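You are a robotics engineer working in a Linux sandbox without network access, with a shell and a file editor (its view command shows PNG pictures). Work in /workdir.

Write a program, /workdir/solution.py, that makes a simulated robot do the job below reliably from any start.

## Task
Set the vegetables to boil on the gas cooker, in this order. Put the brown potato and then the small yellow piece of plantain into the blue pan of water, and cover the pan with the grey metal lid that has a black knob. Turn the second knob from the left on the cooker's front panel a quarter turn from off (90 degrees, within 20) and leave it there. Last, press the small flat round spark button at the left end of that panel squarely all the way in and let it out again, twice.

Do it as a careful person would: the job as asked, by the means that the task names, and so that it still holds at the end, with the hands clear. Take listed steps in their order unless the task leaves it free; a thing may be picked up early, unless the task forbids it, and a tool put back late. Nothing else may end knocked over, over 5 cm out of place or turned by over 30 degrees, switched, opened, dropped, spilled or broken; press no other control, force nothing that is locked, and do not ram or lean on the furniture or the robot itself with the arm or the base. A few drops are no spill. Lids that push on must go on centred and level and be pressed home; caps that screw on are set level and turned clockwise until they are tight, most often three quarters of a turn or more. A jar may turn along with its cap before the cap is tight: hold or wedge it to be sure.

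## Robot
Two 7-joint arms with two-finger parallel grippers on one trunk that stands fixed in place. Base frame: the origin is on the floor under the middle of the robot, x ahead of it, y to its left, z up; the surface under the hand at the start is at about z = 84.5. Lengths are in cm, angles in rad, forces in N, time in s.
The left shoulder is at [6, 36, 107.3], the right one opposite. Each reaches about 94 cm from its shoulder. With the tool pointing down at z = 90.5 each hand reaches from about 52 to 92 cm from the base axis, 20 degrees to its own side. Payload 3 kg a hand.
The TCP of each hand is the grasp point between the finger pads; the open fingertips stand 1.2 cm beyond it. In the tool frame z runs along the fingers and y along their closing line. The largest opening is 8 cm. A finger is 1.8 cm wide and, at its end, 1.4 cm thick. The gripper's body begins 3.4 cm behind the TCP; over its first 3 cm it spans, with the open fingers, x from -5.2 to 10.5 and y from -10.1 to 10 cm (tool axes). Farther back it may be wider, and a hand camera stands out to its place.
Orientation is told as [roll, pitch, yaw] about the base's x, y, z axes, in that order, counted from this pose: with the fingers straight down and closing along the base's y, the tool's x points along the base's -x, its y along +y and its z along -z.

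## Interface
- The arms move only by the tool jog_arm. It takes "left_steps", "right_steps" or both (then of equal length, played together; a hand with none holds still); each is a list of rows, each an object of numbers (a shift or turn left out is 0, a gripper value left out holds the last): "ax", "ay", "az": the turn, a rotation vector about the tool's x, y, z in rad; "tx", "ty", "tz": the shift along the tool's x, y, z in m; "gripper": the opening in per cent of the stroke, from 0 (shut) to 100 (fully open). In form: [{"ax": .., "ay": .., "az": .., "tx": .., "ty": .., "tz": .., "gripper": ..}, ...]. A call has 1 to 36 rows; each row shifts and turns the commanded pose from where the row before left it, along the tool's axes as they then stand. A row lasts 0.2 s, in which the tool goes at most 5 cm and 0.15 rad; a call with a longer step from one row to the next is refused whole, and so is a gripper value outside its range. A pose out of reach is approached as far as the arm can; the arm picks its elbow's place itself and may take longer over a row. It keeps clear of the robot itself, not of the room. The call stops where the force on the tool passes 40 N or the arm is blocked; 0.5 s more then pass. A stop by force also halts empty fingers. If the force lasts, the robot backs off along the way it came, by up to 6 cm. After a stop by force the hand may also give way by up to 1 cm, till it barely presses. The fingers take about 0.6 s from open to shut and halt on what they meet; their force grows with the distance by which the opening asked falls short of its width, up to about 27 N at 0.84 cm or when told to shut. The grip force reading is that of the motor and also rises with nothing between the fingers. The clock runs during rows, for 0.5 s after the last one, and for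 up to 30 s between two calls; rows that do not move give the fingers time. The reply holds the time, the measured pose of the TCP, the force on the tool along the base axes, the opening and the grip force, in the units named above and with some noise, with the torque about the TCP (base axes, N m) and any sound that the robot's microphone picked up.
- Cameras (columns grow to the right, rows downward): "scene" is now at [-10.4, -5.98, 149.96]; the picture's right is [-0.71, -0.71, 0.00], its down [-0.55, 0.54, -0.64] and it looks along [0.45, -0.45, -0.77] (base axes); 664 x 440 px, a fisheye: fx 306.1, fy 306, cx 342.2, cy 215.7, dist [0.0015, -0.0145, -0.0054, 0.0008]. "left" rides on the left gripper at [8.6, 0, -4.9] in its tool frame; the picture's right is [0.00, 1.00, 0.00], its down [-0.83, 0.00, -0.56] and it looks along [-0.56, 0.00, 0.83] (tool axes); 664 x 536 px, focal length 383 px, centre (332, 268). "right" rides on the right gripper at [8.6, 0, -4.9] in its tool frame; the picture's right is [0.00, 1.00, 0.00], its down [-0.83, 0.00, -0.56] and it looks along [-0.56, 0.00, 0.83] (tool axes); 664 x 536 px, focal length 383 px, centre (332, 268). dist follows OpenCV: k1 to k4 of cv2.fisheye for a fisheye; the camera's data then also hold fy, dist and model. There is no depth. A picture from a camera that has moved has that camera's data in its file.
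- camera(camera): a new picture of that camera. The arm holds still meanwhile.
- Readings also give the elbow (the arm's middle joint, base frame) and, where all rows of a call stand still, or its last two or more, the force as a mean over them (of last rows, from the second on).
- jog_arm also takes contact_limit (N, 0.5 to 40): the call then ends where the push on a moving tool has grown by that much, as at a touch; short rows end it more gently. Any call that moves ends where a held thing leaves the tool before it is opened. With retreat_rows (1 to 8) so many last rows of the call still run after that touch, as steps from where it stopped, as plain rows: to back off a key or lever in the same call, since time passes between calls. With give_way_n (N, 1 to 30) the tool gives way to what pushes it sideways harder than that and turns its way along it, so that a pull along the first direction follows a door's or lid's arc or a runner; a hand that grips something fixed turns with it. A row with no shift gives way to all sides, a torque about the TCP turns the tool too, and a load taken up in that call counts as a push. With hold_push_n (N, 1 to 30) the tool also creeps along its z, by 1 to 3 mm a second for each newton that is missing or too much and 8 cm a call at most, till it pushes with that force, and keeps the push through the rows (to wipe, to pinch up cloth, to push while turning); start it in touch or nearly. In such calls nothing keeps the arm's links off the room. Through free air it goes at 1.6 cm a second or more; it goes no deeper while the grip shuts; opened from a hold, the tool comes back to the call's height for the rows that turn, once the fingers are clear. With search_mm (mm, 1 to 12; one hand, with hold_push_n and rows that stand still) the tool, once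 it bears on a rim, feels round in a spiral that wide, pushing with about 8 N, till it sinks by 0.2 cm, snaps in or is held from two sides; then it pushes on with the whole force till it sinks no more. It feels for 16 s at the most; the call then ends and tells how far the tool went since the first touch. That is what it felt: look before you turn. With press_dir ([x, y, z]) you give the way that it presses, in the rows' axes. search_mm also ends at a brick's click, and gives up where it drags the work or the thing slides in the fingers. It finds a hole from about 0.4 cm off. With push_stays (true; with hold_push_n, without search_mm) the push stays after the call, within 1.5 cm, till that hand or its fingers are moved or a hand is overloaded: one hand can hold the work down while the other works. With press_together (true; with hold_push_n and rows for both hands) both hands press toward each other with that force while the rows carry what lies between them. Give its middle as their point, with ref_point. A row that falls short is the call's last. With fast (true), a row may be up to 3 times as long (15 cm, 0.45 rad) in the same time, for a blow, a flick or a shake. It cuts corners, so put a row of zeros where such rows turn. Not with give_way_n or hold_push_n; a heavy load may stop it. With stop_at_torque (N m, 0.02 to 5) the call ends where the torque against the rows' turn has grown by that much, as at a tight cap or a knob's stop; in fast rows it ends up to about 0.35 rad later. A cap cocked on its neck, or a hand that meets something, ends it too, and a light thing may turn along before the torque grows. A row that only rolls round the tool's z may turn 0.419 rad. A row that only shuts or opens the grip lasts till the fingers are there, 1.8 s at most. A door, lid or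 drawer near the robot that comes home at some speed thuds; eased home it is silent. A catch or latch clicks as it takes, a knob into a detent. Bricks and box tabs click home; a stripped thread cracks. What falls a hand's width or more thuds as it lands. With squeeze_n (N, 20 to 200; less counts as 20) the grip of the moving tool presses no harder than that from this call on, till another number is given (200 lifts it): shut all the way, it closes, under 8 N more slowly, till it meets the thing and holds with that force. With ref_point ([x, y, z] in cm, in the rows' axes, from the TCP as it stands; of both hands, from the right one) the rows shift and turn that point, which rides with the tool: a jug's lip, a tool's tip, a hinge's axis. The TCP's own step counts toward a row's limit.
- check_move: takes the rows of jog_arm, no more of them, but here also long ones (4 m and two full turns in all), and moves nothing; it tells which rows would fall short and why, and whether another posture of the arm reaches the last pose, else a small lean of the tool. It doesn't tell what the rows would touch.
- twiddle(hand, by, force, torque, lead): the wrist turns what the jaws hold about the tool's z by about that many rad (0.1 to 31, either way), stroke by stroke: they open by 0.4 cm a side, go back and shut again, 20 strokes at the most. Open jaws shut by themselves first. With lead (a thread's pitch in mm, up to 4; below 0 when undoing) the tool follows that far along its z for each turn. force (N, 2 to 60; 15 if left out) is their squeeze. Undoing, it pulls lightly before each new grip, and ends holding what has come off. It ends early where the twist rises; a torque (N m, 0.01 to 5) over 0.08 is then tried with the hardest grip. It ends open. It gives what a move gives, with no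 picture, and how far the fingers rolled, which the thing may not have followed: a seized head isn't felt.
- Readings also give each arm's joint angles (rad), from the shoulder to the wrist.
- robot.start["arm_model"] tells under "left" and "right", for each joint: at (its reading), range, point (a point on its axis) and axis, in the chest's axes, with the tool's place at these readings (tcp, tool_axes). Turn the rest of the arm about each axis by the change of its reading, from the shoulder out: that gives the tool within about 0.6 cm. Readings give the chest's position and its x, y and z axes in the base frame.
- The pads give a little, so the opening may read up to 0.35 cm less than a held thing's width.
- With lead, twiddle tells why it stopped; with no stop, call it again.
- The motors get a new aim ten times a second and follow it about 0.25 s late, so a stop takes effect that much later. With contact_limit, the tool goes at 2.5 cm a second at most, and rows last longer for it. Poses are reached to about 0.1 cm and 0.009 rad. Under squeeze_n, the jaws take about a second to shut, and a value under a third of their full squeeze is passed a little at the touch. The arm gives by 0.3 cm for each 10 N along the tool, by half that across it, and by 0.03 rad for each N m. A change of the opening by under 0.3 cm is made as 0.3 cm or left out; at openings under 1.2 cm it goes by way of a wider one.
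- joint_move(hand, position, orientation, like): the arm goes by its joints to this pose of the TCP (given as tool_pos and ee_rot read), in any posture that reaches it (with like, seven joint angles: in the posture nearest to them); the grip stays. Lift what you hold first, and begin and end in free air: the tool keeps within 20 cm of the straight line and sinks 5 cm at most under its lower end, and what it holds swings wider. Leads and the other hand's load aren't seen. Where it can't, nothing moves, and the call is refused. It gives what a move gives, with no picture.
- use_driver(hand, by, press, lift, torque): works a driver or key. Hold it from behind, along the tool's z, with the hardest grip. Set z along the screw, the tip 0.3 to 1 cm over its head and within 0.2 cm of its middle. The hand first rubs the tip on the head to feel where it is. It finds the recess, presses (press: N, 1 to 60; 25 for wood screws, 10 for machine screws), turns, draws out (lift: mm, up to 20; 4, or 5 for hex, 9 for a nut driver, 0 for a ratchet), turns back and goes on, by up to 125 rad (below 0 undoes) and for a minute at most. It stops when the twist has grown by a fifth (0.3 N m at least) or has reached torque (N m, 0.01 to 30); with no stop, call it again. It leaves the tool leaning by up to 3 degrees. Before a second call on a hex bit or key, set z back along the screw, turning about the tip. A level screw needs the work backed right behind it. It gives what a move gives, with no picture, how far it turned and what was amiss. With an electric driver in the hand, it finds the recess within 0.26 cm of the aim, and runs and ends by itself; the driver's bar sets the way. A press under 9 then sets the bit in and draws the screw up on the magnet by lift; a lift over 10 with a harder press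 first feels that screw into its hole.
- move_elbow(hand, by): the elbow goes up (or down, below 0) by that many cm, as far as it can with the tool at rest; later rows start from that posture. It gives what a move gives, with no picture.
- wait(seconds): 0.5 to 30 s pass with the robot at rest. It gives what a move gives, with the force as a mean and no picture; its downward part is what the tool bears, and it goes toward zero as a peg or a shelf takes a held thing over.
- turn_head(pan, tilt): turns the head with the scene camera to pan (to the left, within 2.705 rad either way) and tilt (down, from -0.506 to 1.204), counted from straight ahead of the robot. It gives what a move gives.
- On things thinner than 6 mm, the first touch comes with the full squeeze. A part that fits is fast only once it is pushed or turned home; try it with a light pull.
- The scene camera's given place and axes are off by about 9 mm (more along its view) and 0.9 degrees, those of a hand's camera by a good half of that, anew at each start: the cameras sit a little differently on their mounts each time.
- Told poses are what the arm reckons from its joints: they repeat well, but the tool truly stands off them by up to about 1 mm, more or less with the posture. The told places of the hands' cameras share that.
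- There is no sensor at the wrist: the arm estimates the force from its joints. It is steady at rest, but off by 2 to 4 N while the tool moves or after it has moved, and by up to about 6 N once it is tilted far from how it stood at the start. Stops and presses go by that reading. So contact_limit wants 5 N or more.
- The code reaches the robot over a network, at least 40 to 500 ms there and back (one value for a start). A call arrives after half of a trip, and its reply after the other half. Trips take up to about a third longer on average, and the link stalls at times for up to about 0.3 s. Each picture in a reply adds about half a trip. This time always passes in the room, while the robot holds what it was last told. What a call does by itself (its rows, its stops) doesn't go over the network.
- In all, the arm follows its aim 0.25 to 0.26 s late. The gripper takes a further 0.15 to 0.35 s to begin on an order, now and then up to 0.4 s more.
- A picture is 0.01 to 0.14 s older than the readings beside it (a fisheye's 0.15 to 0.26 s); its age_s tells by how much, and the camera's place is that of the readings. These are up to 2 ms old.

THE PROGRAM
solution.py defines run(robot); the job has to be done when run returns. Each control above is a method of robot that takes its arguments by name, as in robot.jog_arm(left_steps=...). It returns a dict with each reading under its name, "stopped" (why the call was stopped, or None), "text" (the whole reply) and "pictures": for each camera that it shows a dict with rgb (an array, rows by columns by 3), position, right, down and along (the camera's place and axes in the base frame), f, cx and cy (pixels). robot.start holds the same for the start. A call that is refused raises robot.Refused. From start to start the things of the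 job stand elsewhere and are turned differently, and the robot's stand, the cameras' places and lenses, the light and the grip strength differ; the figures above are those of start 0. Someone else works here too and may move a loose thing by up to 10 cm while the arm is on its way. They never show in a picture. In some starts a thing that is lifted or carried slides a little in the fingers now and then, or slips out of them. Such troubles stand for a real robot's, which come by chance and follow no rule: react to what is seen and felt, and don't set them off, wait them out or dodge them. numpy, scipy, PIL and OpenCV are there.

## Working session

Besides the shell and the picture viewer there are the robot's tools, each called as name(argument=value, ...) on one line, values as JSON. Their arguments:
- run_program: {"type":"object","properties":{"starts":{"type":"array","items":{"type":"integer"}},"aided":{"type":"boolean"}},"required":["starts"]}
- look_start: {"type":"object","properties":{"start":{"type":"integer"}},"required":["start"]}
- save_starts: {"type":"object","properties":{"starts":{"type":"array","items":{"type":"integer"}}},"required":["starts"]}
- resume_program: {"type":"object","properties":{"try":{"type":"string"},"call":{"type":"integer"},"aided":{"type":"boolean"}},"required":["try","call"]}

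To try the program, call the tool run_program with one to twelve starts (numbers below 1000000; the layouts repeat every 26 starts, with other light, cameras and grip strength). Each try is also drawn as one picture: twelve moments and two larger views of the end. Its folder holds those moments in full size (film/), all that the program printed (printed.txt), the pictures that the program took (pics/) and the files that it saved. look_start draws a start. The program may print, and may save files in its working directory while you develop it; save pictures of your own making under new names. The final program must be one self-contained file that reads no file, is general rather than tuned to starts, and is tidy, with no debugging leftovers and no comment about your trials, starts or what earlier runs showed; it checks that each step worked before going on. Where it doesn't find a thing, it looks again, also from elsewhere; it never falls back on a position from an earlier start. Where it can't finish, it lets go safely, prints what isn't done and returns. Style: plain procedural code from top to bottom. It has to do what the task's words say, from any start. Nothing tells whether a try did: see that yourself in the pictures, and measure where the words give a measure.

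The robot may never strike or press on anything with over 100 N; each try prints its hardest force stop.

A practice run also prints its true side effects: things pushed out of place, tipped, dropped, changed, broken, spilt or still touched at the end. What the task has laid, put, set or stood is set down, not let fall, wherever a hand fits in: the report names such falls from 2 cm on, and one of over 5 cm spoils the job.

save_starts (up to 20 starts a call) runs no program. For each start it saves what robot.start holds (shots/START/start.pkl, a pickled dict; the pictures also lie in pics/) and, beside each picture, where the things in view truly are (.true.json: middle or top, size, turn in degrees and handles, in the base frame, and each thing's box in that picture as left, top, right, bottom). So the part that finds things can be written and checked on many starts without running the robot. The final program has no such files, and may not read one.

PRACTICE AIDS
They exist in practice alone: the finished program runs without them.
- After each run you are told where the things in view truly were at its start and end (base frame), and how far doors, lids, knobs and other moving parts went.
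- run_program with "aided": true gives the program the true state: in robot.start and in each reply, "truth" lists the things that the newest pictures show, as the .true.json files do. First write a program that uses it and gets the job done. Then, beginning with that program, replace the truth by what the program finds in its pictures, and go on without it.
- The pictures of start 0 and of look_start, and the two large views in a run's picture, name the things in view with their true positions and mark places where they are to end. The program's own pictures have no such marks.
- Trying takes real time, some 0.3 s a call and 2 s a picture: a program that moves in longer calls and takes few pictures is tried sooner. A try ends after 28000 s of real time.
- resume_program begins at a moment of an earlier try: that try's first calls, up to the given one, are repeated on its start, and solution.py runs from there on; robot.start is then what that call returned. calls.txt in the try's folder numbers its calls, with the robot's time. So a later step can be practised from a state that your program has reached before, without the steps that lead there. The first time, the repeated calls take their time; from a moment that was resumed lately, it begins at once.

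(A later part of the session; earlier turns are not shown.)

```bash
cd /workdir/dev; cat src/a_kin.py src/b_plan.py src/c_move.py
```

```text
"""Potato and plantain into the pan, lid on, gas knob a quarter turn, spark button twice.

Lengths are in cm and angles in rad. A pose is a pair (position, axes) in the base frame.
The cooker's frame has its origin on the floor under the second knob: u runs into the
cooker, v to its left and z up.
"""
import itertools

import cv2
import numpy as np
from scipy.ndimage import gaussian_filter, gaussian_filter1d, label, median_filter
from scipy.optimize import least_squares
from scipy.spatial.distance import cdist
from scipy.spatial.transform import Rotation


# ---------------------------------------------------------------- geometry

UP = np.array([0.0, 0.0, 1.0])
TOOL_DOWN = np.diag([-1.0, 1.0, -1.0])


def unit(v):
    return v / (np.linalg.norm(v, axis=-1, keepdims=True) + 1e-12)


def dot(a, b):
    return (a * b).sum(-1)


def turn(vector):
    return Rotation.from_rotvec(vector).as_matrix()


def turn_between(axes, goal):
    """The rotation vector that takes these axes to the goal, in the base frame."""
    return Rotation.from_matrix(goal @ np.swapaxes(axes, -1, -2)).as_rotvec()


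def heading(angle):
    return np.stack([np.cos(angle), np.sin(angle), np.zeros_like(angle)], -1)


def apart(a, b):
    """Level distance between two points."""
    return np.hypot(a[0] - b[0], a[1] - b[1])


def at_height(point, z):
    return np.array([point[0], point[1], z])


def between(start, goal, step, step_turn):
    """Poses along the straight way from one pose to another, the first left out."""
    rotation = turn_between(start[1], goal[1])
    count = int(max(np.linalg.norm(goal[0] - start[0]) / step, np.linalg.norm(rotation) / step_turn)) + 1
    return [(start[0] + (goal[0] - start[0]) * i / count, turn(rotation * i / count) @ start[1])
            for i in range(1, count + 1)]


def subdivided(poses, step, step_turn):
    return [p for start, goal in zip(poses, poses[1:]) for p in between(start, goal, step, step_turn)]


def to_base(world, points):
    return world["origin"] + np.asarray(points, float) @ world["axes"].T


def to_cooker(world, points):
    return (points - world["origin"]) @ world["axes"]


# ---------------------------------------------------------------- the arms

HANDS = ("left", "right")
OTHER = {"left": "right", "right": "left"}
MIRROR = {"right": np.array([1.0, 1.0, 1.0]), "left": np.array([1.0, -1.0, 1.0])}
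SHOULDER = np.array([6.0, -36.0, 107.3])      # the right one; the left arm is its mirror image
UPPER_ARM, FOREARM, ELBOW_OFFSET, WRIST_OFFSET, HAND_LENGTH = 31.6, 38.4, 8.25, 8.8, 20.7
SENSE = np.array([1, 1, 1, -1, 1, -1, 1])
LOW = np.array([-2.862, -1.728, -2.862, 0.45, -2.862, -0.576, -3.648])
HIGH = np.array([2.862, 1.728, 2.862, 3.037, 2.862, 3.124, 2.077])
OPEN = 8.0

# Balls that cover an arm: link (7 is the tool), middle in that link's axes, radius.
BALLS = np.array([
    (0, 0, 0, -19, 6.3), (0, 0, 0, -12, 6.3), (0, 0, -3, -6, 6.3), (0, 0, -7, 0, 6.3),
    (1, 0, 0, 0, 6.3), (1, 0, 0, 7, 6.3), (1, 0, -6, 3, 6.3), (1, 0, -12, 0, 6.3), (1, 0, -18, 0, 6.3),
    (2, 0, 0, -8, 6.2), (2, 4, 3, -4, 6.0), (2, 8.25, 7, 0, 5.8),
    (3, 0, 0, 0, 5.8), (3, 0, 0, 7, 5.8), (3, -4, 4, 3, 6.0), (3, -8.25, 9, 0, 6.2),
    (4, 0, 0, -24, 6.0), (4, 0, 3.5, -19, 5.2), (4, 0, 7, -14.5, 4.3), (4, 0, 8.5, -10, 4.1),
    (4, 0, 8.5, -5.5, 4.5), (4, 0, 8.2, 0, 5.4),
    (5, 0, 0, 0, 5.3), (5, 4.4, 0, 0, 5.3), (5, 8.8, 3.5, 0, 5.3), (5, 8.8, -2, 0, 5.0),
    (7, 0, 0, -13.5, 5.0), (7, 0, -6.3, -12.3, 3.0),
    *[(7, 0, y, z, 3.1) for y in (-7.7, -3.8, 0, 3.8, 7.7) for z in (-6.3, -8.5)],
    (7, 9.2, 0, -6.1, 2.2), (7, 5.5, 0, -8.5, 2.0), (7, -3.6, 0, -6.3, 2.4)])
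LINK, RADII = BALLS[:, 0].astype(int), BALLS[:, 4]
MOVING = LINK >= 2
OWN_PAIRS = np.argwhere((LINK[:, None] <= 1) & (LINK >= 5) | (LINK[:, None] <= 3) & (LINK == 7)).T


def link_frames(hand, q):
    """Origins (n, 8, 3) and axes (n, 8, 3, 3) of the seven links and the tool."""
    angles = np.atleast_2d(q) * SENSE + [0, 0, 0, 0, 0, np.pi, np.pi / 4]
    chain = ((0, 0, 0), (0, 0, -1), (0, UPPER_ARM, 1), (ELBOW_OFFSET, 0, 1),
             (-ELBOW_OFFSET, FOREARM, -1), (0, 0, 1), (WRIST_OFFSET, 0, 1))
    x, y, z = (np.tile(axis, (len(angles), 1)) for axis in np.eye(3))
    origin = np.tile(SHOULDER, (len(angles), 1))
    origins, axes = [], []
    for (a, d, twist), angle in zip(chain, angles.T):
        if twist:
            y, z = twist * z, -twist * y
        origin = origin + a * x + d * z
        c, s = np.cos(angle)[:, None], np.sin(angle)[:, None]
        x, y = c * x + s * y, c * y - s * x
        origins.append(origin)
        axes.append(np.stack([x, y, z], -1))
    origins.append(origin + HAND_LENGTH * z)
    axes.append(np.stack([(y - x) / np.sqrt(2), -(x + y) / np.sqrt(2) * MIRROR[hand][1], z], -1))
    return np.stack(origins, 1) * MIRROR[hand], np.stack(axes, 1) * MIRROR[hand][:, None]


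def joint_margin(q):
    return np.minimum(q - LOW, HIGH - q).min(-1)


def postures(hand, pose):
    """Joint readings (n, 7) that reach a tool pose, for readings all over the last joint's range."""
    rolls = np.linspace(LOW[6], HIGH[6], 100)
    tx, ty, tz = (pose[1] * MIRROR[hand][:, None] * MIRROR[hand]).T
    x6 = -np.cos(rolls)[:, None] * tx + np.sin(rolls)[:, None] * ty
    span = pose[0] * MIRROR[hand] - HAND_LENGTH * tz - WRIST_OFFSET * x6 - SHOULDER
    upper, fore = np.hypot(UPPER_ARM, ELBOW_OFFSET), np.hypot(FOREARM, ELBOW_OFFSET)
    found = []
    with np.errstate(invalid="ignore", divide="ignore"):
        q4 = (np.arctan(ELBOW_OFFSET / UPPER_ARM) + np.arctan(ELBOW_OFFSET / FOREARM)
              + np.arccos((dot(span, span) - upper ** 2 - fore ** 2) / (2 * upper * fore)))
        c4, s4 = np.cos(q4)[:, None], -np.sin(q4)[:, None]
        across = UPPER_ARM * s4 + ELBOW_OFFSET * (c4 - 1)
        along = UPPER_ARM * c4 - ELBOW_OFFSET * s4 + FOREARM
        a, b = dot(span, x6), -span @ tz
        for branch in (1, -1):
            wrist = np.arctan2(a, b) + branch * np.arccos(along[:, 0] / np.hypot(a, b))
            c6, s6 = np.cos(wrist)[:, None], np.sin(wrist)[:, None]
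            x5, y4 = c6 * x6 + s6 * tz, s6 * x6 - c6 * tz
            x4 = (span - along * y4) / across
            q5 = np.arctan2(-dot(x5, np.cross(x4, y4)), dot(x5, x4))
            q6 = (np.pi + 2 - wrist) % (2 * np.pi) - 2
            x3, z3 = c4 * x4 - s4 * y4, s4 * x4 + c4 * y4
            for flip in (1, -1):
                q1, q2 = np.arctan2(flip * z3[:, 1], flip * z3[:, 0]), flip * np.arccos(z3[:, 2])
                x2 = np.stack([np.cos(q2) * np.cos(q1), np.cos(q2) * np.sin(q1), -np.sin(q2)], -1)
                q3 = np.arctan2(x3[:, 1] * np.cos(q1) - x3[:, 0] * np.sin(q1), dot(x3, x2))
                found.append(np.stack([q1, q2, q3, q4, q5, q6, rolls], -1))
        found = np.concatenate(found)
        return found[(joint_margin(found) > 0.08) & (np.abs(found[:, 2]) < 1.65)]


def follow(hand, q, poses):
    """Joint readings (poses, n, 7) as arms in n postures jog through close poses, and their worst misses."""
    track, miss = [], np.zeros(len(q))
    for position, goal in poses:
        for _ in range(2):
            origins, axes = link_frames(hand, q)
            spin = axes[:, :7, :, 2] * SENSE[:, None] * MIRROR[hand][1]
            rates = np.concatenate([np.cross(spin, origins[:, 7:] - origins[:, :7]) / 100, spin], 2)
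            error = np.c_[(position - origins[:, 7]) / 100, turn_between(axes[:, 7], goal)]
            normal = np.swapaxes(rates, 1, 2) @ rates + 1e-5 * np.eye(6)
            q = q + (rates @ np.linalg.solve(normal, error[..., None]))[..., 0]
        miss = np.maximum(miss, 100 * np.linalg.norm(error[:, :3], axis=1))
        track.append(q)
    return np.array(track), miss


def arm_balls(hand, q):
    """Middles (n, balls, 3) of the balls that cover an arm, and the tool's positions and axes."""
    origins, axes = link_frames(hand, q)
    local = BALLS[:, 1:4] * np.where(LINK[:, None] == 7, MIRROR[hand], 1)
    return origins[:, LINK] + np.einsum("nbij,bj->nbi", axes[:, LINK], local), origins[:, 7], axes[:, 7]


# ---------------------------------------------------------------- the room

COUNTER_TOP, GRATE_TOP = 88.5, 87.6

# The fitted kitchen round the cooker, as boxes: from and to in u, v and z.
FURNITURE = np.array([
    (0.5, 70, -29.5, 19.5, 0, 85.5),          # cooker
    (7, 53, -29, 18, 0, GRATE_TOP),           # pan supports
    (53, 70, -29.5, 19.5, 0, 102),            # cooker's back
    (-2, 1, -27, 10.5, 78, 82.3),             # knobs
    (-5.1, 1, -28, 18, 70.8, 73.5),           # oven handle
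    (-2, 70, 26.5, 250, 0, COUNTER_TOP),      # left counter
    (46, 60, 32, 47, 0, 97),                  # soap tub
    (42, 70, 58, 250, 0, 122),                # taps
    (-2, 70, 115, 250, 0, 115),               # things beyond the sink
    (-250, 0, -250, -40, 0, COUNTER_TOP),     # right counter
    (0, 70, -250, -46, 0, COUNTER_TOP),
    (-250, 70, -250, -58, 0, 122),            # things on the right counter
    (60, 90, -250, 250, 0, 250),              # wall
    (23, 70, -250, 250, 136, 250),            # wall cupboards
    (-14, 30, 105, 250, 136, 250),
    (-250, 70, -250, -42, 150, 250)], float)

# The space over the hob and the counter where the loose things may be.
WORKTOPS = np.array([(0, 55, -29, 52, 0, 96.5), (0, 15, 52, 64, 0, 96.5)])

# The wall cupboards' open doors, as upright slabs: both ends in u and v, half thickness, from and to in z.
DOORS = np.array([(28.4, -9.8, 8, 18.5, 2.5, 136, 250), (24, 25, -11, 39, 2.5, 136, 250),
                  (22, 66, -10, 78, 2.5, 136, 250)], float)

# The robot's platform, mast and head as boxes and the columns under its arms as slabs, in the base frame.
TRUNK = np.array([(-21, 16.2, -49, 49, 0, 73.3), (-21, -13, -4, 4, 74, 150), (-24, -2, -14, 14, 142, 170)], float)
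COLUMNS = np.array([(back, y, front, y, radius, 74, top) for y in (-36, 36) for back, front, radius, top
                    in ((-1, 5, 10.6, 77.2), (-1, 7.4, 8.3, 82.8), (-1, 7.4, 7.3, 84.8), (6, 6, 7.6, 113))])


def box_distance(points, boxes):
    nearest = np.full(points.shape[:-1], np.inf)
    for box in boxes:
        x, y, z = (np.maximum(box[2 * i] - points[..., i], points[..., i] - box[2 * i + 1]) for i in range(3))
        outside = np.sqrt(np.maximum(x, 0) ** 2 + np.maximum(y, 0) ** 2 + np.maximum(z, 0) ** 2)
        nearest = np.minimum(nearest, outside + np.minimum(np.maximum(np.maximum(x, y), z), 0))
    return nearest


def slab_distance(points, slabs):
    nearest = np.full(points.shape[:-1], np.inf)
    for u0, v0, u1, v1, radius, bottom, top in slabs:
        u, v, du, dv = points[..., 0] - u0, points[..., 1] - v0, u1 - u0, v1 - v0
        share = np.clip((u * du + v * dv) / (du * du + dv * dv + 1e-9), 0, 1)
        side = np.hypot(u - share * du, v - share * dv) - radius
        rise = np.maximum(bottom - points[..., 2], points[..., 2] - top)
        outside = np.hypot(np.maximum(side, 0), np.maximum(rise, 0))
        nearest = np.minimum(nearest, outside + np.minimum(np.maximum(side, rise), 0))
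    return nearest


def arm_distance(points, hand, q):
    """How far points are from an arm in any of some postures."""
    balls = arm_balls(hand, q)[0]
    gaps = cdist(points.reshape(-1, 3), balls.reshape(-1, 3)) - np.tile(RADII, len(balls))
    return gaps.min(1).reshape(points.shape[:-1])


def loose_slabs(world, ignore):
    """The loose things where they were last seen, as upright slabs in the cooker's frame."""
    slabs = []
    for name, thing in world["things"].items():
        if name in ignore:
            continue
        u, v, z = to_cooker(world, thing["place"])
        for radius, top in SHAPES[name]:
            slabs.append((u, v, u, v, radius, 0, z + top))
        if name == "pan" and "handle" in thing:
            tip = to_cooker(world, thing["place"] + HANDLE_REACH * thing["handle"])
            slabs.append((u, v, tip[0], tip[1], 1.5, z - 2.3, z))
        elif name == "pan":
            slabs.append((u, v, u, v, HANDLE_REACH + 1.5, z - 2.3, z))
    return slabs


def missing(world):
    """The names of the loose things whose places aren't known."""
    known = (*world["things"], *world["in pan"], world["held"] and world["held"]["name"])
    return [name for name in SHAPES if name not in known]


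def clearance(world, hand, q, opening=OPEN, load=0.0, ignore=()):
    """The room that an arm has in each posture. The hand's counts threefold, as its shape is well known.

    With no opening the fingers are left out. Load is the radius of a thing between them,
    which has to stay low over the worktops.
    """
    balls, position, axes = arm_balls(hand, q)
    extra = [(0, 0, 0, load)] if load else []
    if opening is not None:
        extra += [(0, side * (opening / 2 + y), z, radius) for side in (-1, 1)
                  for y, z, radius in ((0.7, 0.2, 1.1), (1.3, -2.0, 1.4))]
    extra = np.array(extra).reshape(-1, 4)
    points = np.concatenate([balls[:, MOVING], position[:, None] + extra[:, :3] @ np.swapaxes(axes, 1, 2)], 1)
    radii = np.r_[RADII[MOVING], extra[:, 3]]
    weights = np.r_[np.where(LINK[MOVING] == 7, 3, 1), np.full(len(extra), 3)]
    local = to_cooker(world, points)
    boxes = np.vstack([FURNITURE, WORKTOPS]) if missing(world) else FURNITURE
    room = np.minimum(box_distance(local, boxes), slab_distance(local, loose_slabs(world, ignore)))
    fixed = np.minimum.reduce([slab_distance(local, DOORS), box_distance(points, TRUNK),
                               slab_distance(points, COLUMNS)])
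    if "other arm" not in ignore:
        fixed = np.minimum(fixed, arm_distance(points, OTHER[hand], joints(world, OTHER[hand])) - 1)
    first, second = OWN_PAIRS
    own = np.linalg.norm(balls[:, first] - balls[:, second], axis=-1) - RADII[first] - RADII[second]
    least = np.minimum(np.minimum((room - radii) * weights, fixed - radii).min(1), own.min(1))
    if load:
        u, _, z = to_cooker(world, position).T
        least = np.minimum(least, np.minimum(u + 4, 112 - z))
    return least


# ---------------------------------------------------------------- planning

def strain(room, margin):
    """The cost of passing near obstacles and joint limits; infinite where too near."""
    cost = 0.25 * np.maximum(5 - room, 0) ** 2 + 40 * np.maximum(0.35 - margin, 0) ** 2
    return np.where((room > 0.8) & (margin > 0.08), cost, np.inf)


def track_strain(world, hand, q, poses, **fit):
    """For arms that stand in the first pose in n postures: the cost of jogging through the others."""
    track, miss = follow(hand, q, poses[:1] + subdivided(poses, 2.0, 0.12))
    jump = np.abs(np.diff(track, axis=0)).max((0, 2), initial=0)
    margin = joint_margin(track).min(0)
    cost = np.full(len(q), np.inf)
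    good = (miss < 0.5) & (jump < 0.45) & (margin > 0.08)
    if good.any():
        room = clearance(world, hand, track[:, good].reshape(-1, 7), **fit).reshape(len(track), -1).min(0)
        cost[good] = strain(room, margin[good]) + 10 * np.maximum(jump[good] - 0.2, 0)
    return cost


def best_posture(world, hand, poses, **fit):
    """The cost of the best posture in the first pose from which the others can be jogged, and that posture."""
    choices = [postures(hand, pose) for pose in (poses[-1], poses[len(poses) // 2], poses[0])]
    if min(map(len, choices)) == 0:
        return np.inf, None
    for q in choices:
        cost = strain(clearance(world, hand, q, **fit), joint_margin(q))
        if np.isinf(cost).all():
            return np.inf, None
    q = q[np.isfinite(cost)]
    q = q[::len(q) // 24 + 1]
    cost = track_strain(world, hand, q, poses, **fit) + 0.4 * np.linalg.norm(q - joints(world, hand), axis=1)
    return cost.min(), q[cost.argmin()]


def ranked_ways(world, ways, **fit):
    """The workable ones of some ways, best first. A way has a hand, poses and a cost; it gains a posture."""
    found = []
    for way in sorted(ways, key=lambda way: way["cost"]):
        if found and (way["cost"] + 1.0 > found[0]["total"] or len(found) >= 20):
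            break
        cost, q = best_posture(world, way["hand"], way["poses"], **fit)
        if np.isfinite(cost):
            found = sorted(found + [dict(way, total=way["cost"] + cost, q=q)], key=lambda way: way["total"])
    return found


def route(world, hand, goal, **fit):
    """Postures that lead to the goal by free straight joint moves, if any. Random trees grow from both ends."""
    ends, random = np.array([joints(world, hand), goal]), world["random"]
    end_room = clearance(world, hand, ends, **fit)

    def free(starts, goals, wanted):
        q = np.linspace(starts, goals, int(np.abs(starts - goals).sum(-1).max() / 0.07) + 2)
        needed = np.minimum(wanted, (end_room - 0.4 + 4 * cdist(q.reshape(-1, 7), ends)).min(1))
        return (clearance(world, hand, q.reshape(-1, 7), **fit) > needed).reshape(len(q), -1).all(0)

    trees, paths = [end[None] for end in ends], [[[end]] for end in ends]
    for age in np.linspace(0, 1, 120):
        wanted, distances = min(4.0, 4.6 - 3 * age), cdist(trees[0][-20:], trees[1][-1500:])
        first, second = np.arange(-len(distances), 0), distances.argmin(1) - distances.shape[1]
        nearest = np.argsort(distances.min(1))[:2]
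        for pair in nearest[free(trees[0][first[nearest]], trees[1][second[nearest]], wanted)][:1]:
            ahead, path = np.array(paths[0][first[pair]] + paths[1][second[pair]][::-1]), []
            while len(ahead) > 1:
                ahead = ahead[np.flatnonzero(np.r_[True, free(ahead[0], ahead[1:], wanted)])[1:].max(initial=1):]
                path.append(ahead[0])
            return path
        for side, tree in enumerate(trees):
            aims = ends[0] + random.uniform(size=(20, 1)) * (goal - ends[0]) + (0.4 + age) * random.normal(size=(20, 7))
            aims[:6] = trees[1 - side][random.integers(len(trees[1 - side]), size=6)]
            parents = cdist(aims, tree).argmin(1)
            tips = np.clip(tree[parents] + 0.35 * unit(aims - tree[parents]), LOW + 0.15, HIGH - 0.15)
            grown = free(tree[parents], tips, wanted)
            trees[side] = np.vstack([tree, tips[grown]])
            paths[side] += [paths[side][parent] + [tip] for parent, tip in zip(parents[grown], tips[grown])]
    return []
# ---------------------------------------------------------------- moving

def note(world, reply):
    world["readings"] = reply
    return reply


def joints(world, hand):
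    return np.array(world["readings"][hand + "_joint angles"])


def tool_pose(world, hand):
    axes = Rotation.from_euler("xyz", world["readings"][hand + "_ee_rot"]).as_matrix() @ TOOL_DOWN
    return np.array(world["readings"][hand + "_tool_pos"]), axes


def finger_gap(world, hand):
    return world["readings"][hand + "_gripper_width"]


def shifted(pose, shift):
    return pose[0] + shift, pose[1]


def backed(pose, distance):
    return shifted(pose, -distance * pose[1][:, 2])


def jog(world, hand, poses, step=3.0, step_turn=0.12, **options):
    """Takes the tool through poses in straight lines; tells why it was stopped, or None."""
    path = [tool_pose(world, hand)]
    path += subdivided(path + list(poses), step, step_turn)
    rows = [dict(zip(("tx", "ty", "tz", "ax", "ay", "az"),
                     np.r_[(b[0] - a[0]) @ a[1] / 100, turn_between(a[1], b[1]) @ a[1]].tolist()))
            for a, b in zip(path, path[1:])]
    for first in range(0, len(rows), 36):
        reply = note(world, world["robot"].jog_arm(**{hand + "_steps": rows[first:first + 36]}, **options))
        if reply["stopped"]:
            return reply["stopped"]
    return "fell short" if np.linalg.norm(tool_pose(world, hand)[0] - path[-1][0]) > 0.7 else None


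def set_fingers(world, hand, opening, **options):
    rows = [{"gripper": float(np.clip(100 * opening / OPEN, 0, 100))}]
    note(world, world["robot"].jog_arm(**{hand + "_steps": rows}, **options))
    return finger_gap(world, hand)


def travel(world, hand, goal, **fit):
    """Takes an arm to a posture by short joint moves; tells whether it arrived."""
    path = route(world, hand, goal, **fit)
    for start, end in zip([joints(world, hand), *path], path):
        for q in np.linspace(start, end, int(np.abs(end - start).max() / 0.7) + 2)[1:]:
            origins, axes = link_frames(hand, q)
            orientation = Rotation.from_matrix(axes[0, 7] @ TOOL_DOWN).as_euler("xyz")
            try:
                reply = world["robot"].joint_move(hand=hand, position=origins[0, 7].tolist(),
                                                  orientation=orientation.tolist(), like=q.tolist())
            except world["robot"].Refused:
                return False
            if note(world, reply)["stopped"]:
                return False
    return bool(path)


def can_jog(world, hand, poses, **fit):
    """The cost of jogging through poses from where the arm stands."""
    return track_strain(world, hand, joints(world, hand)[None], [tool_pose(world, hand)] + list(poses), **fit)[0]


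def park(world, hand, coming):
    """Folds an arm away from the work, the furniture and the postures that the other arm is to come to."""
    q = np.array([(swing, lean, 0, fold, 0, wrist, -0.8) for swing in np.linspace(-2.4, 1.2, 19)
                  for lean, fold, wrist in ((-0.5, 2.6, 1.3), (-0.9, 2.7, 1.4), (-0.9, 2.7, 0.8))])
    q = np.vstack([joints(world, hand), q])
    balls = arm_balls(hand, q)[0]
    gap = (arm_distance(balls, OTHER[hand], coming) - RADII).min(1)
    if hand in world["parked"] and gap[0] > min(6, gap.max() - 0.5):
        return
    away = box_distance(to_cooker(world, balls[:, MOVING]), np.array([(-30, 50, -30, 50, 0, 130)])) - RADII[MOVING]
    cost = 0.6 * np.linalg.norm(q - q[0], axis=1) - 0.9 * np.minimum(away, 12).mean(1) + np.maximum(8 - gap, 0) ** 2
    cost += strain(clearance(world, hand, q) - 2, joint_margin(q))
    for best in np.argsort(cost)[:min(4, np.isfinite(cost).sum())]:
        if best == 0 or travel(world, hand, q[best]):
            world["parked"].add(hand)
            return


def reach(world, ways, **fit):
    """Brings a hand to the first pose of the best way, able to jog through the rest; gives that way, or None."""
    ways = [dict(way, cost=way["cost"] + (way["hand"] in world["parked"])) for way in ways]
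    alone = dict(fit, ignore=(*fit.get("ignore", ()), "other arm"))
    passing = dict(fit, ignore=(), opening=OPEN if fit.get("opening") is None else fit["opening"])
    for way in ranked_ways(world, ways, **alone)[:4]:
        hand, poses = way["hand"], way["poses"]
        park(world, OTHER[hand], follow(hand, way["q"][None], poses[:1] + subdivided(poses, 4.0, 0.2))[0][:, 0])
        cost, q = best_posture(world, hand, poses, **fit)
        if np.isinf(cost):
            continue
        world["parked"].discard(hand)
        if max(can_jog(world, hand, poses, **fit), can_jog(world, hand, poses[:1], **passing)) < cost + 1.0:
            arrived = not jog(world, hand, poses[:1], step=2.0 if world["held"] else 4.0)
        else:
            arrived = travel(world, hand, q, **passing)
        if arrived and np.isfinite(can_jog(world, hand, poses, **fit)):
            return way
        if world["held"] and not holds(world):
            break
    return None
```

```bash
cd /workdir/dev; cat src/e_ways.py src/g_job.py
```

```text
# ---------------------------------------------------------------- ways to take and place things

# Radius and height over the thing's place of the upright cylinders that cover it.
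SHAPES = {"potato": ((3.7, 2.9),), "plantain": ((1.9, 1.5),), "pan": ((7.1, 0.0),), "lid": ((8.3, -2.0), (1.6, 0.6))}
HANDLE_REACH, LID_RADIUS = 19.4, 8.3
APPROACH_GAP = {"potato": 8.0, "plantain": 6.0, "lid": 5.5}


def hand_axes(closing, pitch=0.0, roll=0.0):
    """Fingers down and closing along a heading, then leant about that line and across it."""
    return turn(UP * (closing - np.pi / 2)) @ TOOL_DOWN @ turn([0, pitch, 0]) @ turn([roll, 0, 0])


def bearing(hand, point):
    offset = point - SHOULDER * MIRROR[hand]
    return np.arctan2(offset[1], offset[0])


def leanings(hand, point, closing, pitches):
    """Tool axes that close along a heading and lean back toward the hand's shoulder, with their pitch."""
    side = np.sign(heading(bearing(hand, point)) @ hand_axes(closing)[:, 0])
    return [(hand_axes(closing, side * pitch), pitch) for pitch in np.radians(pitches)]


def viewing_pose(eye, target, down):
    """The tool pose that has its camera at the eye, aimed at the target, with the picture's down toward `down`."""
    along = unit(target - eye)
    right = unit(np.cross(down, along))
    axes = np.stack([right, np.cross(along, right), along], 1) @ CAMERA_AXES.T
    return eye - axes @ CAMERA_PLACE, axes


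def top_views(target, hands, spread=6.0):
    """Ways to see a place from three sides above it or, with no spread, just once."""
    ways = []
    for hand in hands:
        outward = bearing(hand, target)
        for height, back in itertools.product((19, 16), (0, 4, 8, 12)):
            for angle in outward + np.radians(range(0, 360, 45)):
                eye = target + height * UP - back * heading(outward)
                poses = [viewing_pose(eye + shift, target + 0.6 * shift - heading(angle), -heading(angle))
                         for shift in spread * heading(angle + np.radians([60, -60, 180]))]
                ways.append(dict(hand=hand, poses=poses if spread else poses[:1], cost=0.5 * (back + 19 - height)))
    return ways


def panel_views(world, target, hands):
    ways = []
    for hand in hands:
        for rise in np.radians([35, 45, 55]):
            for side in np.radians([0, -20, 20]):
                eye = target + 21 * world["axes"] @ (np.sin(rise) * UP - np.cos(rise) * heading(side))
                for down in (UP, -UP):
                    ways.append(dict(hand=hand, poses=[viewing_pose(eye, target, down)], cost=3 * rise + 3 * abs(side)))
    return ways


def vegetable_grips(world, name, hands):
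    thing, ways = world["things"][name], []
    for hand in hands:
        outward = bearing(hand, thing["place"])
        middle, shorts = (thing["place"], (0.0, 0.7, 1.3)) if name == "potato" else (thing["place"] + 1.0 * UP, (0.0,))
        if thing.get("closing") is not None:
            turns = np.radians([0, -15, 15, -30, 30, -45, 45, -65, 65, 90])
            closings = [(thing["closing"] + t + flip, abs(t)) for t in turns for flip in (0, np.pi)]
        else:
            closings = [(outward + t, 0.0) for t in np.radians(range(0, 360, 30))]
        for closing, askew in closings:
            for axes, pitch in leanings(hand, middle, closing, (0, 10, 20, 30, 38, 46, 54)):
                for short in shorts:
                    grip = backed((middle, axes), short)
                    lifted = shifted(grip, 6 * UP - 4 * np.sin(pitch) * heading(outward))
                    ways.append(dict(hand=hand, poses=[backed(grip, 9), grip, lifted], firm=not short and askew < 0.3,
                                     cost=7 * askew ** 2 + 4 * pitch ** 2 + 2 * pitch + 6 * short))
    return ways


def nearer_spots(world, hand, place):
    """Level shifts from a place to spots on the counter nearer to a hand's shoulder, with their costs."""
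    shifts = []
    for u, v in itertools.product(range(8, 36, 3), (34, 37, 40)):
        shift = to_base(world, (u, v, place[2])) - place
        gain = -shift @ heading(bearing(hand, place))
        crowding = sum(max(10 - apart(place + shift, thing["place"]), 0) for thing in world["things"].values())
        if gain > 3:
            shifts.append((shift, crowding + 0.2 * np.linalg.norm(shift) - 0.5 * min(gain, 14)))
    return shifts


def pan_drops(world, name, hands):
    """Ways to lower a vegetable into the pan, off its middle, till the hand is just over the rim."""
    rim, ways = world["things"]["pan"]["place"], []
    for hand in hands:
        for closing in np.radians(range(0, 360, 20)):
            for side in (-1, 1):
                spot = rim + side * (2.0 if name == "potato" else 3.0) * heading(closing + np.pi / 2)
                crowding = sum(3 * max(5.0 - apart(spot, place), 0) for place in world["in pan"].values())
                for axes, pitch in leanings(hand, spot, closing, (0, 6, 12, 18, 24)):
                    low = (spot - (3.2 * np.cos(pitch) - 2.9 * np.sin(pitch)) * UP, axes)
                    ways.append(dict(hand=hand, poses=[(spot + 6.5 * UP, axes), low], cost=14 * pitch + crowding))
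    return ways


def lid_slides(world):
    """Level shifts that bring the lid out from under the pan's handle, shortest first."""
    knob, pan = world["things"]["lid"]["place"], world["things"]["pan"]
    rim = pan["place"]
    tip = rim + HANDLE_REACH * pan.get("handle", 0)
    slides = np.array([np.zeros(3)] + [length * heading(angle) for length in (2, 3.5, 5, 6.5)
                                       for angle in np.radians(range(0, 360, 15))])
    body, handle = [(*rim[:2], *rim[:2], 7.1, 0, 200)], [(*rim[:2], *tip[:2], 1.6, 0, 200)]
    free = slab_distance(knob + slides, body + handle) > LID_RADIUS + 1.0
    away = slab_distance(knob + slides / 2, body) > min(LID_RADIUS + 1.0, slab_distance(knob, body))
    fitting = slides[free & (away | ~slides.any(1))]
    return fitting if len(fitting) and knob[2] < PAN_RIM else slides[:1]


def lid_ways(world, name):
    knob, rim, ways = world["things"][name]["place"], world["things"]["pan"]["place"], []
    for hand in HANDS:
        outward = heading(bearing(hand, knob))
        slide = min(lid_slides(world), key=lambda slide: np.linalg.norm(slide) + 1.5 * slide @ outward)
        for closing in np.radians(range(0, 360, 15)):
            for axes, pitch in leanings(hand, knob, closing, (0, 8, 16, 24, 32, 40)):
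                grip = (knob + 0.3 * UP, axes)
                free = shifted(grip, 1.2 * UP + slide)
                high = (at_height(free[0], PAN_RIM + 6.5), axes)
                over = (at_height(rim, PAN_RIM + 6.5), axes)
                poses = [backed(grip, 8), grip, shifted(grip, 1.2 * UP), free, high, over,
                         shifted(over, -3.5 * UP), backed(over, 1.0)]
                ways.append(dict(hand=hand, poses=poses, cost=8 * pitch ** 2 + 3 * pitch))
    return ways


def panel_axes(world, roll, pitch=0.0, swing=0.0):
    """Fingers into the panel and closing level, rolled clockwise, then leant about and across the closing line."""
    inward, left = world["axes"] @ PANEL_IN, world["axes"][:, 1]
    square = np.stack([np.cross(left, inward), left, inward], 1)
    return square @ turn([0, 0, roll]) @ turn([0, pitch, 0]) @ turn([swing, 0, 0])


def panel_leans(world):
    """Small turns that raise a hand at the panel or swing it sideways, with their angles."""
    inward, left = world["axes"] @ PANEL_IN, world["axes"][:, 1]
    return [(np.eye(3), 0.0)] + [(turn(lean * turn(inward * side) @ left), lean)
                                 for lean in np.radians([6, 10, 14, 19, 25]) for side in np.radians(range(-90, 91, 30))]


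def knob_ways(world, now, by):
    inward, ways = world["axes"] @ PANEL_IN, []
    for hand in HANDS:
        for lean, angle in panel_leans(world):
            middle = to_base(world, KNOB) - (1.6 + 1.6 * angle) * inward
            for flip in (0, np.pi):
                arc = [(middle, lean @ panel_axes(world, now + flip + share * by)) for share in (0, 0.5, 1)]
                before, after = (shifted(backed(pose, 2.4), 12 * (inward @ pose[1][:, 0]) * pose[1][:, 0])
                                 for pose in (arc[0], arc[-1]))
                ways.append(dict(hand=hand, poses=[before, *arc, after], cost=25 * angle ** 2 + 4 * angle))
    return ways


def button_ways(world):
    inward, ways = world["axes"] @ PANEL_IN, []
    for hand in HANDS:
        for roll in np.radians(range(0, 360, 20)):
            for pitch in np.radians([0, -10, 10, -20, 20, -30, 30]):
                axes = panel_axes(world, roll, pitch)
                touch = (to_base(world, BUTTON) - 1.2 * axes[:, 2], axes)
                poses = [shifted(touch, depth * inward) for depth in (-3, -0.6, 0.4)]
                ways.append(dict(hand=hand, poses=poses, cost=30 * pitch ** 2 + 6 * abs(pitch)))
    return ways


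# ---------------------------------------------------------------- finding things

# Places in the cooker's frame from over which the hands see the counter and then the hob.
SEARCH_POINTS = [(12, 36, 97), (32, 37, 97), (8, 54, 97), (38, 6, 97), (38, -16, 97), (16, -16, 97), (18, 2, 97)]


def first_pictures(world):
    """Yields the hands' pictures of the start, then others with each hand swung outward."""
    for hand in HANDS:
        picture = world["robot"].start["pictures"][hand]
        world["mounts"][hand].append(camera_mount(picture))
        yield develop(picture, world["mounts"][hand][0])
    for hand in HANDS[::-1]:
        position, axes = tool_pose(world, hand)
        for angle in (0.6, 1.2):
            jog(world, hand, [(position, turn(-MIRROR[hand][1] * angle * UP) @ axes)])
            yield snap(world, hand)


def notice(world, picture, names):
    """Notes the places of those of some things that a picture shows where they weren't known to be."""
    for name in names:
        place = pan_rim(picture) if name == "pan" else glimpse(world, picture, name)
        if place is not None and (name not in world["things"] or apart(place, world["things"][name]["place"]) > 1.5):
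            world["things"][name] = dict(place=place)


def search(world, name):
    """Yields where a thing is supposed to be; while it isn't there, looks over the worktops for it."""
    for point in [None] + 2 * SEARCH_POINTS[::1 if name in ("potato", "plantain") else -1]:
        way = point and reach(world, top_views(to_base(world, point), HANDS, spread=0))
        if way:
            notice(world, snap(world, way["hand"]), missing(world))
        if name in world["things"]:
            yield world["things"][name]["place"]
            del world["things"][name]
    raise RuntimeError(f"the {name} was not found")


def survey(world):
    """Finds the cooker, and roughly where the loose things are."""
    pictures, hobs = [], []
    for picture in first_pictures(world):
        pictures.append(picture)
        hobs.append(find_hob(picture))
        score, world["origin"], world["axes"] = max(hobs, key=lambda hob: hob[0])
        if score > 0.19 and len(pictures) > 1:
            break
    if score < 0.11:
        del world["origin"]
        raise RuntimeError("the cooker was not found")
    for picture in pictures[::-1]:
        notice(world, picture, missing(world))
    for name in missing(world):
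        next(search(world, name))


def reach_view(world, views, hands):
    """Brings one of some hands, or else any hand, to one of the views that a function gives for them."""
    return reach(world, views(hands)) or reach(world, views(HANDS))


def look_round(world, place, hands):
    """Yields pictures of a place from three sides above it."""
    way = reach_view(world, lambda choice: top_views(place, choice), hands)
    for pose in way["poses"] if way else ():
        jog(world, way["hand"], [pose], step=4.0)
        yield snap(world, way["hand"])


def inspect(world, name, place, hands):
    """Measures a thing that should be near a place, noting its neighbours; gives None if it isn't there."""
    for _ in range(4):
        sightings = []
        for picture in look_round(world, place, hands):
            notice(world, picture, {"pan", "potato", "plantain"} - {name, *world["in pan"]})
            sightings.append(sight(world, picture, name, place))
            if not sightings[-1] or apart(sightings[-1]["place"], place) > 3.5:
                break
        sightings = [seen for seen in sightings if seen]
        whole = [seen for seen in sightings if seen["outline"] is not None]
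        thing = measure(name, whole) if len(whole) == 3 else None
        if thing or not sightings:
            return thing
        place = world["things"][name]["place"] = sightings[-1]["place"]
    return None


def locate(world, name, ways):
    """Finds and measures a thing, with the hand that is best placed for the given ways to take it."""
    for place in search(world, name):
        ranked = ranked_ways(world, ways(world, name), opening=APPROACH_GAP[name], ignore=(name, "other arm"))
        thing = inspect(world, name, place, [ranked[0]["hand"]] if ranked else HANDS)
        if thing:
            world["things"][name] = thing
            return


def view_pan(world):
    """Measures the pan from above, and notes which vegetables lie in it."""
    for place in search(world, "pan"):
        for _ in range(2):
            pictures = list(look_round(world, place, HANDS))
            rims = [rim for rim in map(pan_rim, pictures) if rim is not None]
            if not rims:
                break
            aimed, place = place, np.mean(rims, axis=0)
            if len(rims) > 1 and apart(aimed, place) < 3.0:
                world["things"]["pan"] = dict(place=place, handle=pan_handle(pictures, place))
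                for name, picture in itertools.product(("potato", "plantain"), pictures):
                    seen = glimpse(world, picture, name)
                    if seen is not None and over_pan(world, seen):
                        world["in pan"][name] = seen
                return


def over_pan(world, place):
    return apart(place, world["things"]["pan"]["place"]) < PAN_RADIUS


def still_there(world, hand, name):
    """Whether a look from the hand shows the thing where it was measured."""
    place = world["things"][name]["place"]
    seen = sight(world, snap(world, hand), name, place)
    if seen and np.linalg.norm(np.cross(unit(seen["place"] - seen["eye"]), place - seen["eye"])) > 0.25 * WIDTH[name]:
        world["things"][name] = dict(place=seen["place"])
        return False
    return bool(seen)


# ---------------------------------------------------------------- taking and letting go

def holds(world):
    """Whether the thing that was taken is still between the fingers."""
    hand, name = world["held"]["hand"], world["held"]["name"]
    if name == "plantain":
        return plantain_in_hand(world, hand)
    return finger_gap(world, hand) > 0.6 * WIDTH[name]


def close_gently(world, hand):
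    """Closes on the soft plantain to a little under its width, which holds it with a few newtons."""
    for opening in (WIDTH["plantain"] - 0.5, WIDTH["plantain"] - 0.9, WIDTH["plantain"] - 1.3):
        set_fingers(world, hand, opening)
        if note(world, world["robot"].wait(seconds=0.8))[hand + "_grip_force"] > 2.0:
            return


def take(world, name, ways):
    """Grips a measured thing in the best of some ways; gives that way, or None with the hand clear again."""
    way = reach(world, ways, opening=APPROACH_GAP[name], ignore=(name,))
    if not way or not still_there(world, way["hand"], name):
        return None
    hand, (above, grip) = way["hand"], way["poses"][:2]
    world["held"] = dict(hand=hand, name=name, above=above, grip=grip, place=world["things"][name]["place"])
    set_fingers(world, hand, APPROACH_GAP[name])
    if (not jog(world, hand, [backed(grip, 5)]) and still_there(world, hand, name)
            and not jog(world, hand, [grip], step=0.4, contact_limit=7)):
        if name == "plantain":
            close_gently(world, hand)
        else:
            set_fingers(world, hand, 0)
        if not jog(world, hand, [shifted(grip, 0.8 * UP)], step=0.4) and holds(world):
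            del world["things"][name]
            return way
    release(world, above, world["things"][name]["place"])
    return None


def release(world, clear, place):
    """Opens the fingers and takes them to a clear pose, noting the place where the thing should be now."""
    hand, name = world["held"]["hand"], world["held"]["name"]
    world["held"] = None
    world["things"][name] = dict(place=place)
    set_fingers(world, hand, max(finger_gap(world, hand), WIDTH[name]) + 1.0)
    jog(world, hand, [clear], step=2.0)
    set_fingers(world, hand, OPEN)


def carry(world, poses, step=1.5, **options):
    """Takes the held thing through poses; tells whether it is still held. If not, the hand is made free."""
    hand = world["held"]["hand"]
    if poses:
        jog(world, hand, poses, step=step, **options)
    if holds(world):
        return True
    position, axes = tool_pose(world, hand)
    release(world, (at_height(position, max(position[2], PAN_RIM + 3)), axes),
            at_height(position, world["held"]["place"][2]))
    return False


def load_fit(world):
    """How a hand with its load is to be fitted into the room."""
    hand, name = world["held"]["hand"], world["held"]["name"]
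    return dict(opening=finger_gap(world, hand), load=min(WIDTH[name] / 2, 2.2))


def put_back(world):
    """Sets the held thing down where it was taken."""
    held = world["held"]
    reach(world, [dict(hand=held["hand"], poses=[shifted(held["grip"], 4 * UP), held["grip"]], cost=0)], **load_fit(world))
    if carry(world, [held["grip"]], step=0.4, contact_limit=7):
        release(world, held["above"], held["place"])


# ---------------------------------------------------------------- the vegetables

def vegetable_ways(world, name):
    """Grips of a vegetable, each with the added cost of reaching into the pan with that hand."""
    ways = []
    for hand in HANDS:
        drops = ranked_ways(world, pan_drops(world, name, [hand]), opening=WIDTH[name], ignore=("pan", name, "other arm"))
        if drops:
            ways += [dict(way, cost=way["cost"] + drops[0]["cost"]) for way in vegetable_grips(world, name, [hand])]
    return ways


def draw_nearer(world):
    """Sets a poorly gripped thing down again where it is easier to reach; tells whether there is such a spot."""
    held = world["held"]
    for shift, _ in sorted(nearer_spots(world, held["hand"], held["place"]), key=lambda spot: spot[1]):
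        over, down, clear = (shifted(pose, shift) for pose in (tool_pose(world, held["hand"]), held["grip"], held["above"]))
        if np.isfinite(can_jog(world, held["hand"], [over, down, clear], opening=OPEN)):
            if carry(world, [over], step=0.8) and carry(world, [down], step=0.3, contact_limit=7):
                release(world, clear, held["place"] + shift)
            return True
    return False


def lower_into_pan(world):
    """Carries the held vegetable into the pan and lets it go there, or else puts it back."""
    hand, name, pan = world["held"]["hand"], world["held"]["name"], world["things"]["pan"]
    for _ in range(3):
        way = reach(world, pan_drops(world, name, [hand]), ignore=("pan",),
                    opening=finger_gap(world, hand), load=SHAPES[name][0][0])
        if not carry(world, []):
            return
        rim = pan_rim(snap(world, hand)) if way else None
        if rim is None:
            break
        if apart(rim, pan["place"]) > 1.3:
            pan["place"] = rim
            continue
        over, low = way["poses"]
        jog(world, hand, [(at_height(low[0], PAN_RIM + 3.5), low[1])], step=1.5)
        jog(world, hand, [low], step=0.4, contact_limit=7)
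        if tool_pose(world, hand)[0][2] < PAN_RIM - 1.0:
            release(world, over, at_height(low[0], LOOKS[name][0]))
            return
        jog(world, hand, [over])
    put_back(world)
    del pan["handle"]


def put_in_pan(world, name):
    nearer = 0
    for _ in range(10):
        if "handle" not in world["things"]["pan"] or over_pan(world, world["things"][name]["place"]):
            view_pan(world)
        if name not in world["in pan"]:
            locate(world, name, vegetable_ways)
            if over_pan(world, world["things"][name]["place"]):
                world["in pan"][name] = world["things"][name]["place"]
        if name in world["in pan"]:
            del world["things"][name]
            return
        way = "handle" in world["things"]["pan"] and take(world, name, vegetable_ways(world, name))
        if way and not way["firm"] and nearer < 2 and draw_nearer(world):
            nearer += 1
        elif way and carry(world, way["poses"][2:]):
            lower_into_pan(world)
    raise RuntimeError(f"the {name} could not be put into the pan")


# ---------------------------------------------------------------- the lid

def move_lid(world):
    """Takes the measured lid by its knob and sets it on the pan, or back if it doesn't come to rest there."""
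    way = take(world, "lid", lid_ways(world, "lid"))
    if not way:
        return
    above, grip, raised, free, high, over, low, clear = way["poses"]
    if not (carry(world, [raised, free, high, over]) and carry(world, [low], step=0.2, contact_limit=6)):
        return
    if tool_pose(world, way["hand"])[0][2] > low[0][2] + 0.25:
        release(world, clear, world["things"]["pan"]["place"] + LID_KNOB_RISE * UP)
    elif carry(world, [over, high, free, raised]) and carry(world, [grip], step=0.2, contact_limit=6):
        release(world, above, world["held"]["place"])
        view_pan(world)


def cover_pan(world):
    for _ in range(7):
        locate(world, "lid", lid_ways)
        if "handle" not in world["things"]["pan"]:
            view_pan(world)
        knob, rim = world["things"]["lid"]["place"], world["things"]["pan"]["place"]
        if apart(knob, rim) < 0.8 and abs(knob[2] - PAN_RIM - LID_KNOB_RISE) < 1.0:
            return
        move_lid(world)
    raise RuntimeError("the lid could not be set on the pan")


# ---------------------------------------------------------------- the panel

def view_panel(world, hands):
    """Measures the panel from close by and gives the second knob's angle, clockwise from off."""
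    for v in (6, 3, 9, 0):
        way = reach_view(world, lambda choice: panel_views(world, to_base(world, KNOB + [0, v, 0]), choice), hands)
        angle = read_panel(world, snap(world, way["hand"])) if way else None
        if angle is not None:
            return angle
    raise RuntimeError("the cooker's knobs were not found")


def turn_knob(world):
    ranked = ranked_ways(world, knob_ways(world, 0.0, np.pi / 2), opening=None, ignore=("other arm",))
    hands = [ranked[0]["hand"]] if ranked else HANDS
    for _ in range(5):
        angle = view_panel(world, hands)
        if abs(angle - np.pi / 2) < np.radians(9):
            return
        way = reach(world, knob_ways(world, angle, np.pi / 2 - angle), opening=None)
        if not way:
            continue
        hand, (before, grip, half, turned, after) = way["hand"], way["poses"]
        set_fingers(world, hand, 2.6)
        if jog(world, hand, [grip], step=0.3, contact_limit=9) or set_fingers(world, hand, 0, squeeze_n=20) < 0.5:
            after = before
        elif jog(world, hand, [half, turned], step_turn=0.1, stop_at_torque=1.5):
            after = backed(tool_pose(world, hand), 2.4)
        set_fingers(world, hand, 2.6)
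        jog(world, hand, [after], step=1.0)
        set_fingers(world, hand, OPEN)
    raise RuntimeError("the knob could not be set to a quarter turn")


def press_once(world, hand, near):
    """Pushes the button in small steps till it clicks, then on to its stop, and lets it out.

    Tells whether it clicked.
    """
    inward, robot = world["axes"] @ PANEL_IN, world["robot"]
    jog(world, hand, [near], step=1.0)
    step = dict(zip(("tx", "ty", "tz"), (0.0018 * inward @ near[1]).tolist()))
    idle = np.array(world["readings"][hand + "_contact_force"])
    clicked = False
    for _ in range(12):
        reply = note(world, robot.jog_arm(**{hand + "_steps": [step, {}]}))
        clicked = "heard: click" in reply["text"]
        if clicked or reply["stopped"] or (idle - reply[hand + "_contact_force"]) @ inward > 22:
            break
    if clicked:
        note(world, robot.jog_arm(**{hand + "_steps": [step] * 3 + [{}] * 2}))
    jog(world, hand, [shifted(near, -1.0 * inward)], step=1.0)
    return clicked


def press_button(world):
    presses = 0
    for _ in range(4):
        way = reach(world, button_ways(world), opening=None)
        if way:
            hand, (before, near, _) = way["hand"], way["poses"]
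            set_fingers(world, hand, 0)
            while presses < 2 and press_once(world, hand, near):
                presses += 1
            jog(world, hand, [before])
            set_fingers(world, hand, OPEN)
            if presses == 2:
                return
        view_panel(world, HANDS)
    raise RuntimeError(f"the button clicked {presses} times out of two")


# ---------------------------------------------------------------- the job

def let_go(world):
    """Sets down what is still held and takes the hands out of the way."""
    if world["held"]:
        put_back(world)
    for hand in HANDS:
        park(world, hand, joints(world, OTHER[hand]))


def run(robot):
    world = {"robot": robot, "readings": robot.start, "random": np.random.default_rng(0),
             "mounts": {hand: [] for hand in HANDS}, "things": {}, "in pan": {}, "parked": set(), "held": None}
    steps = [("finding the things", survey, ()),
             ("potato into the pan", put_in_pan, ("potato",)),
             ("plantain into the pan", put_in_pan, ("plantain",)),
             ("lid on the pan", cover_pan, ()),
             ("knob a quarter turn", turn_knob, ()),
             ("spark button twice", press_button, ())]
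    for index, (_, step, arguments) in enumerate(steps):
        try:
            step(world, *arguments)
        except (RuntimeError, robot.Refused) as problem:
            print(f"Stopped: {problem}. Not done: {', '.join(title for title, _, _ in steps[index:])}.")
            break
    else:
        print("All steps are done.")
    if "origin" in world:
        let_go(world)
```

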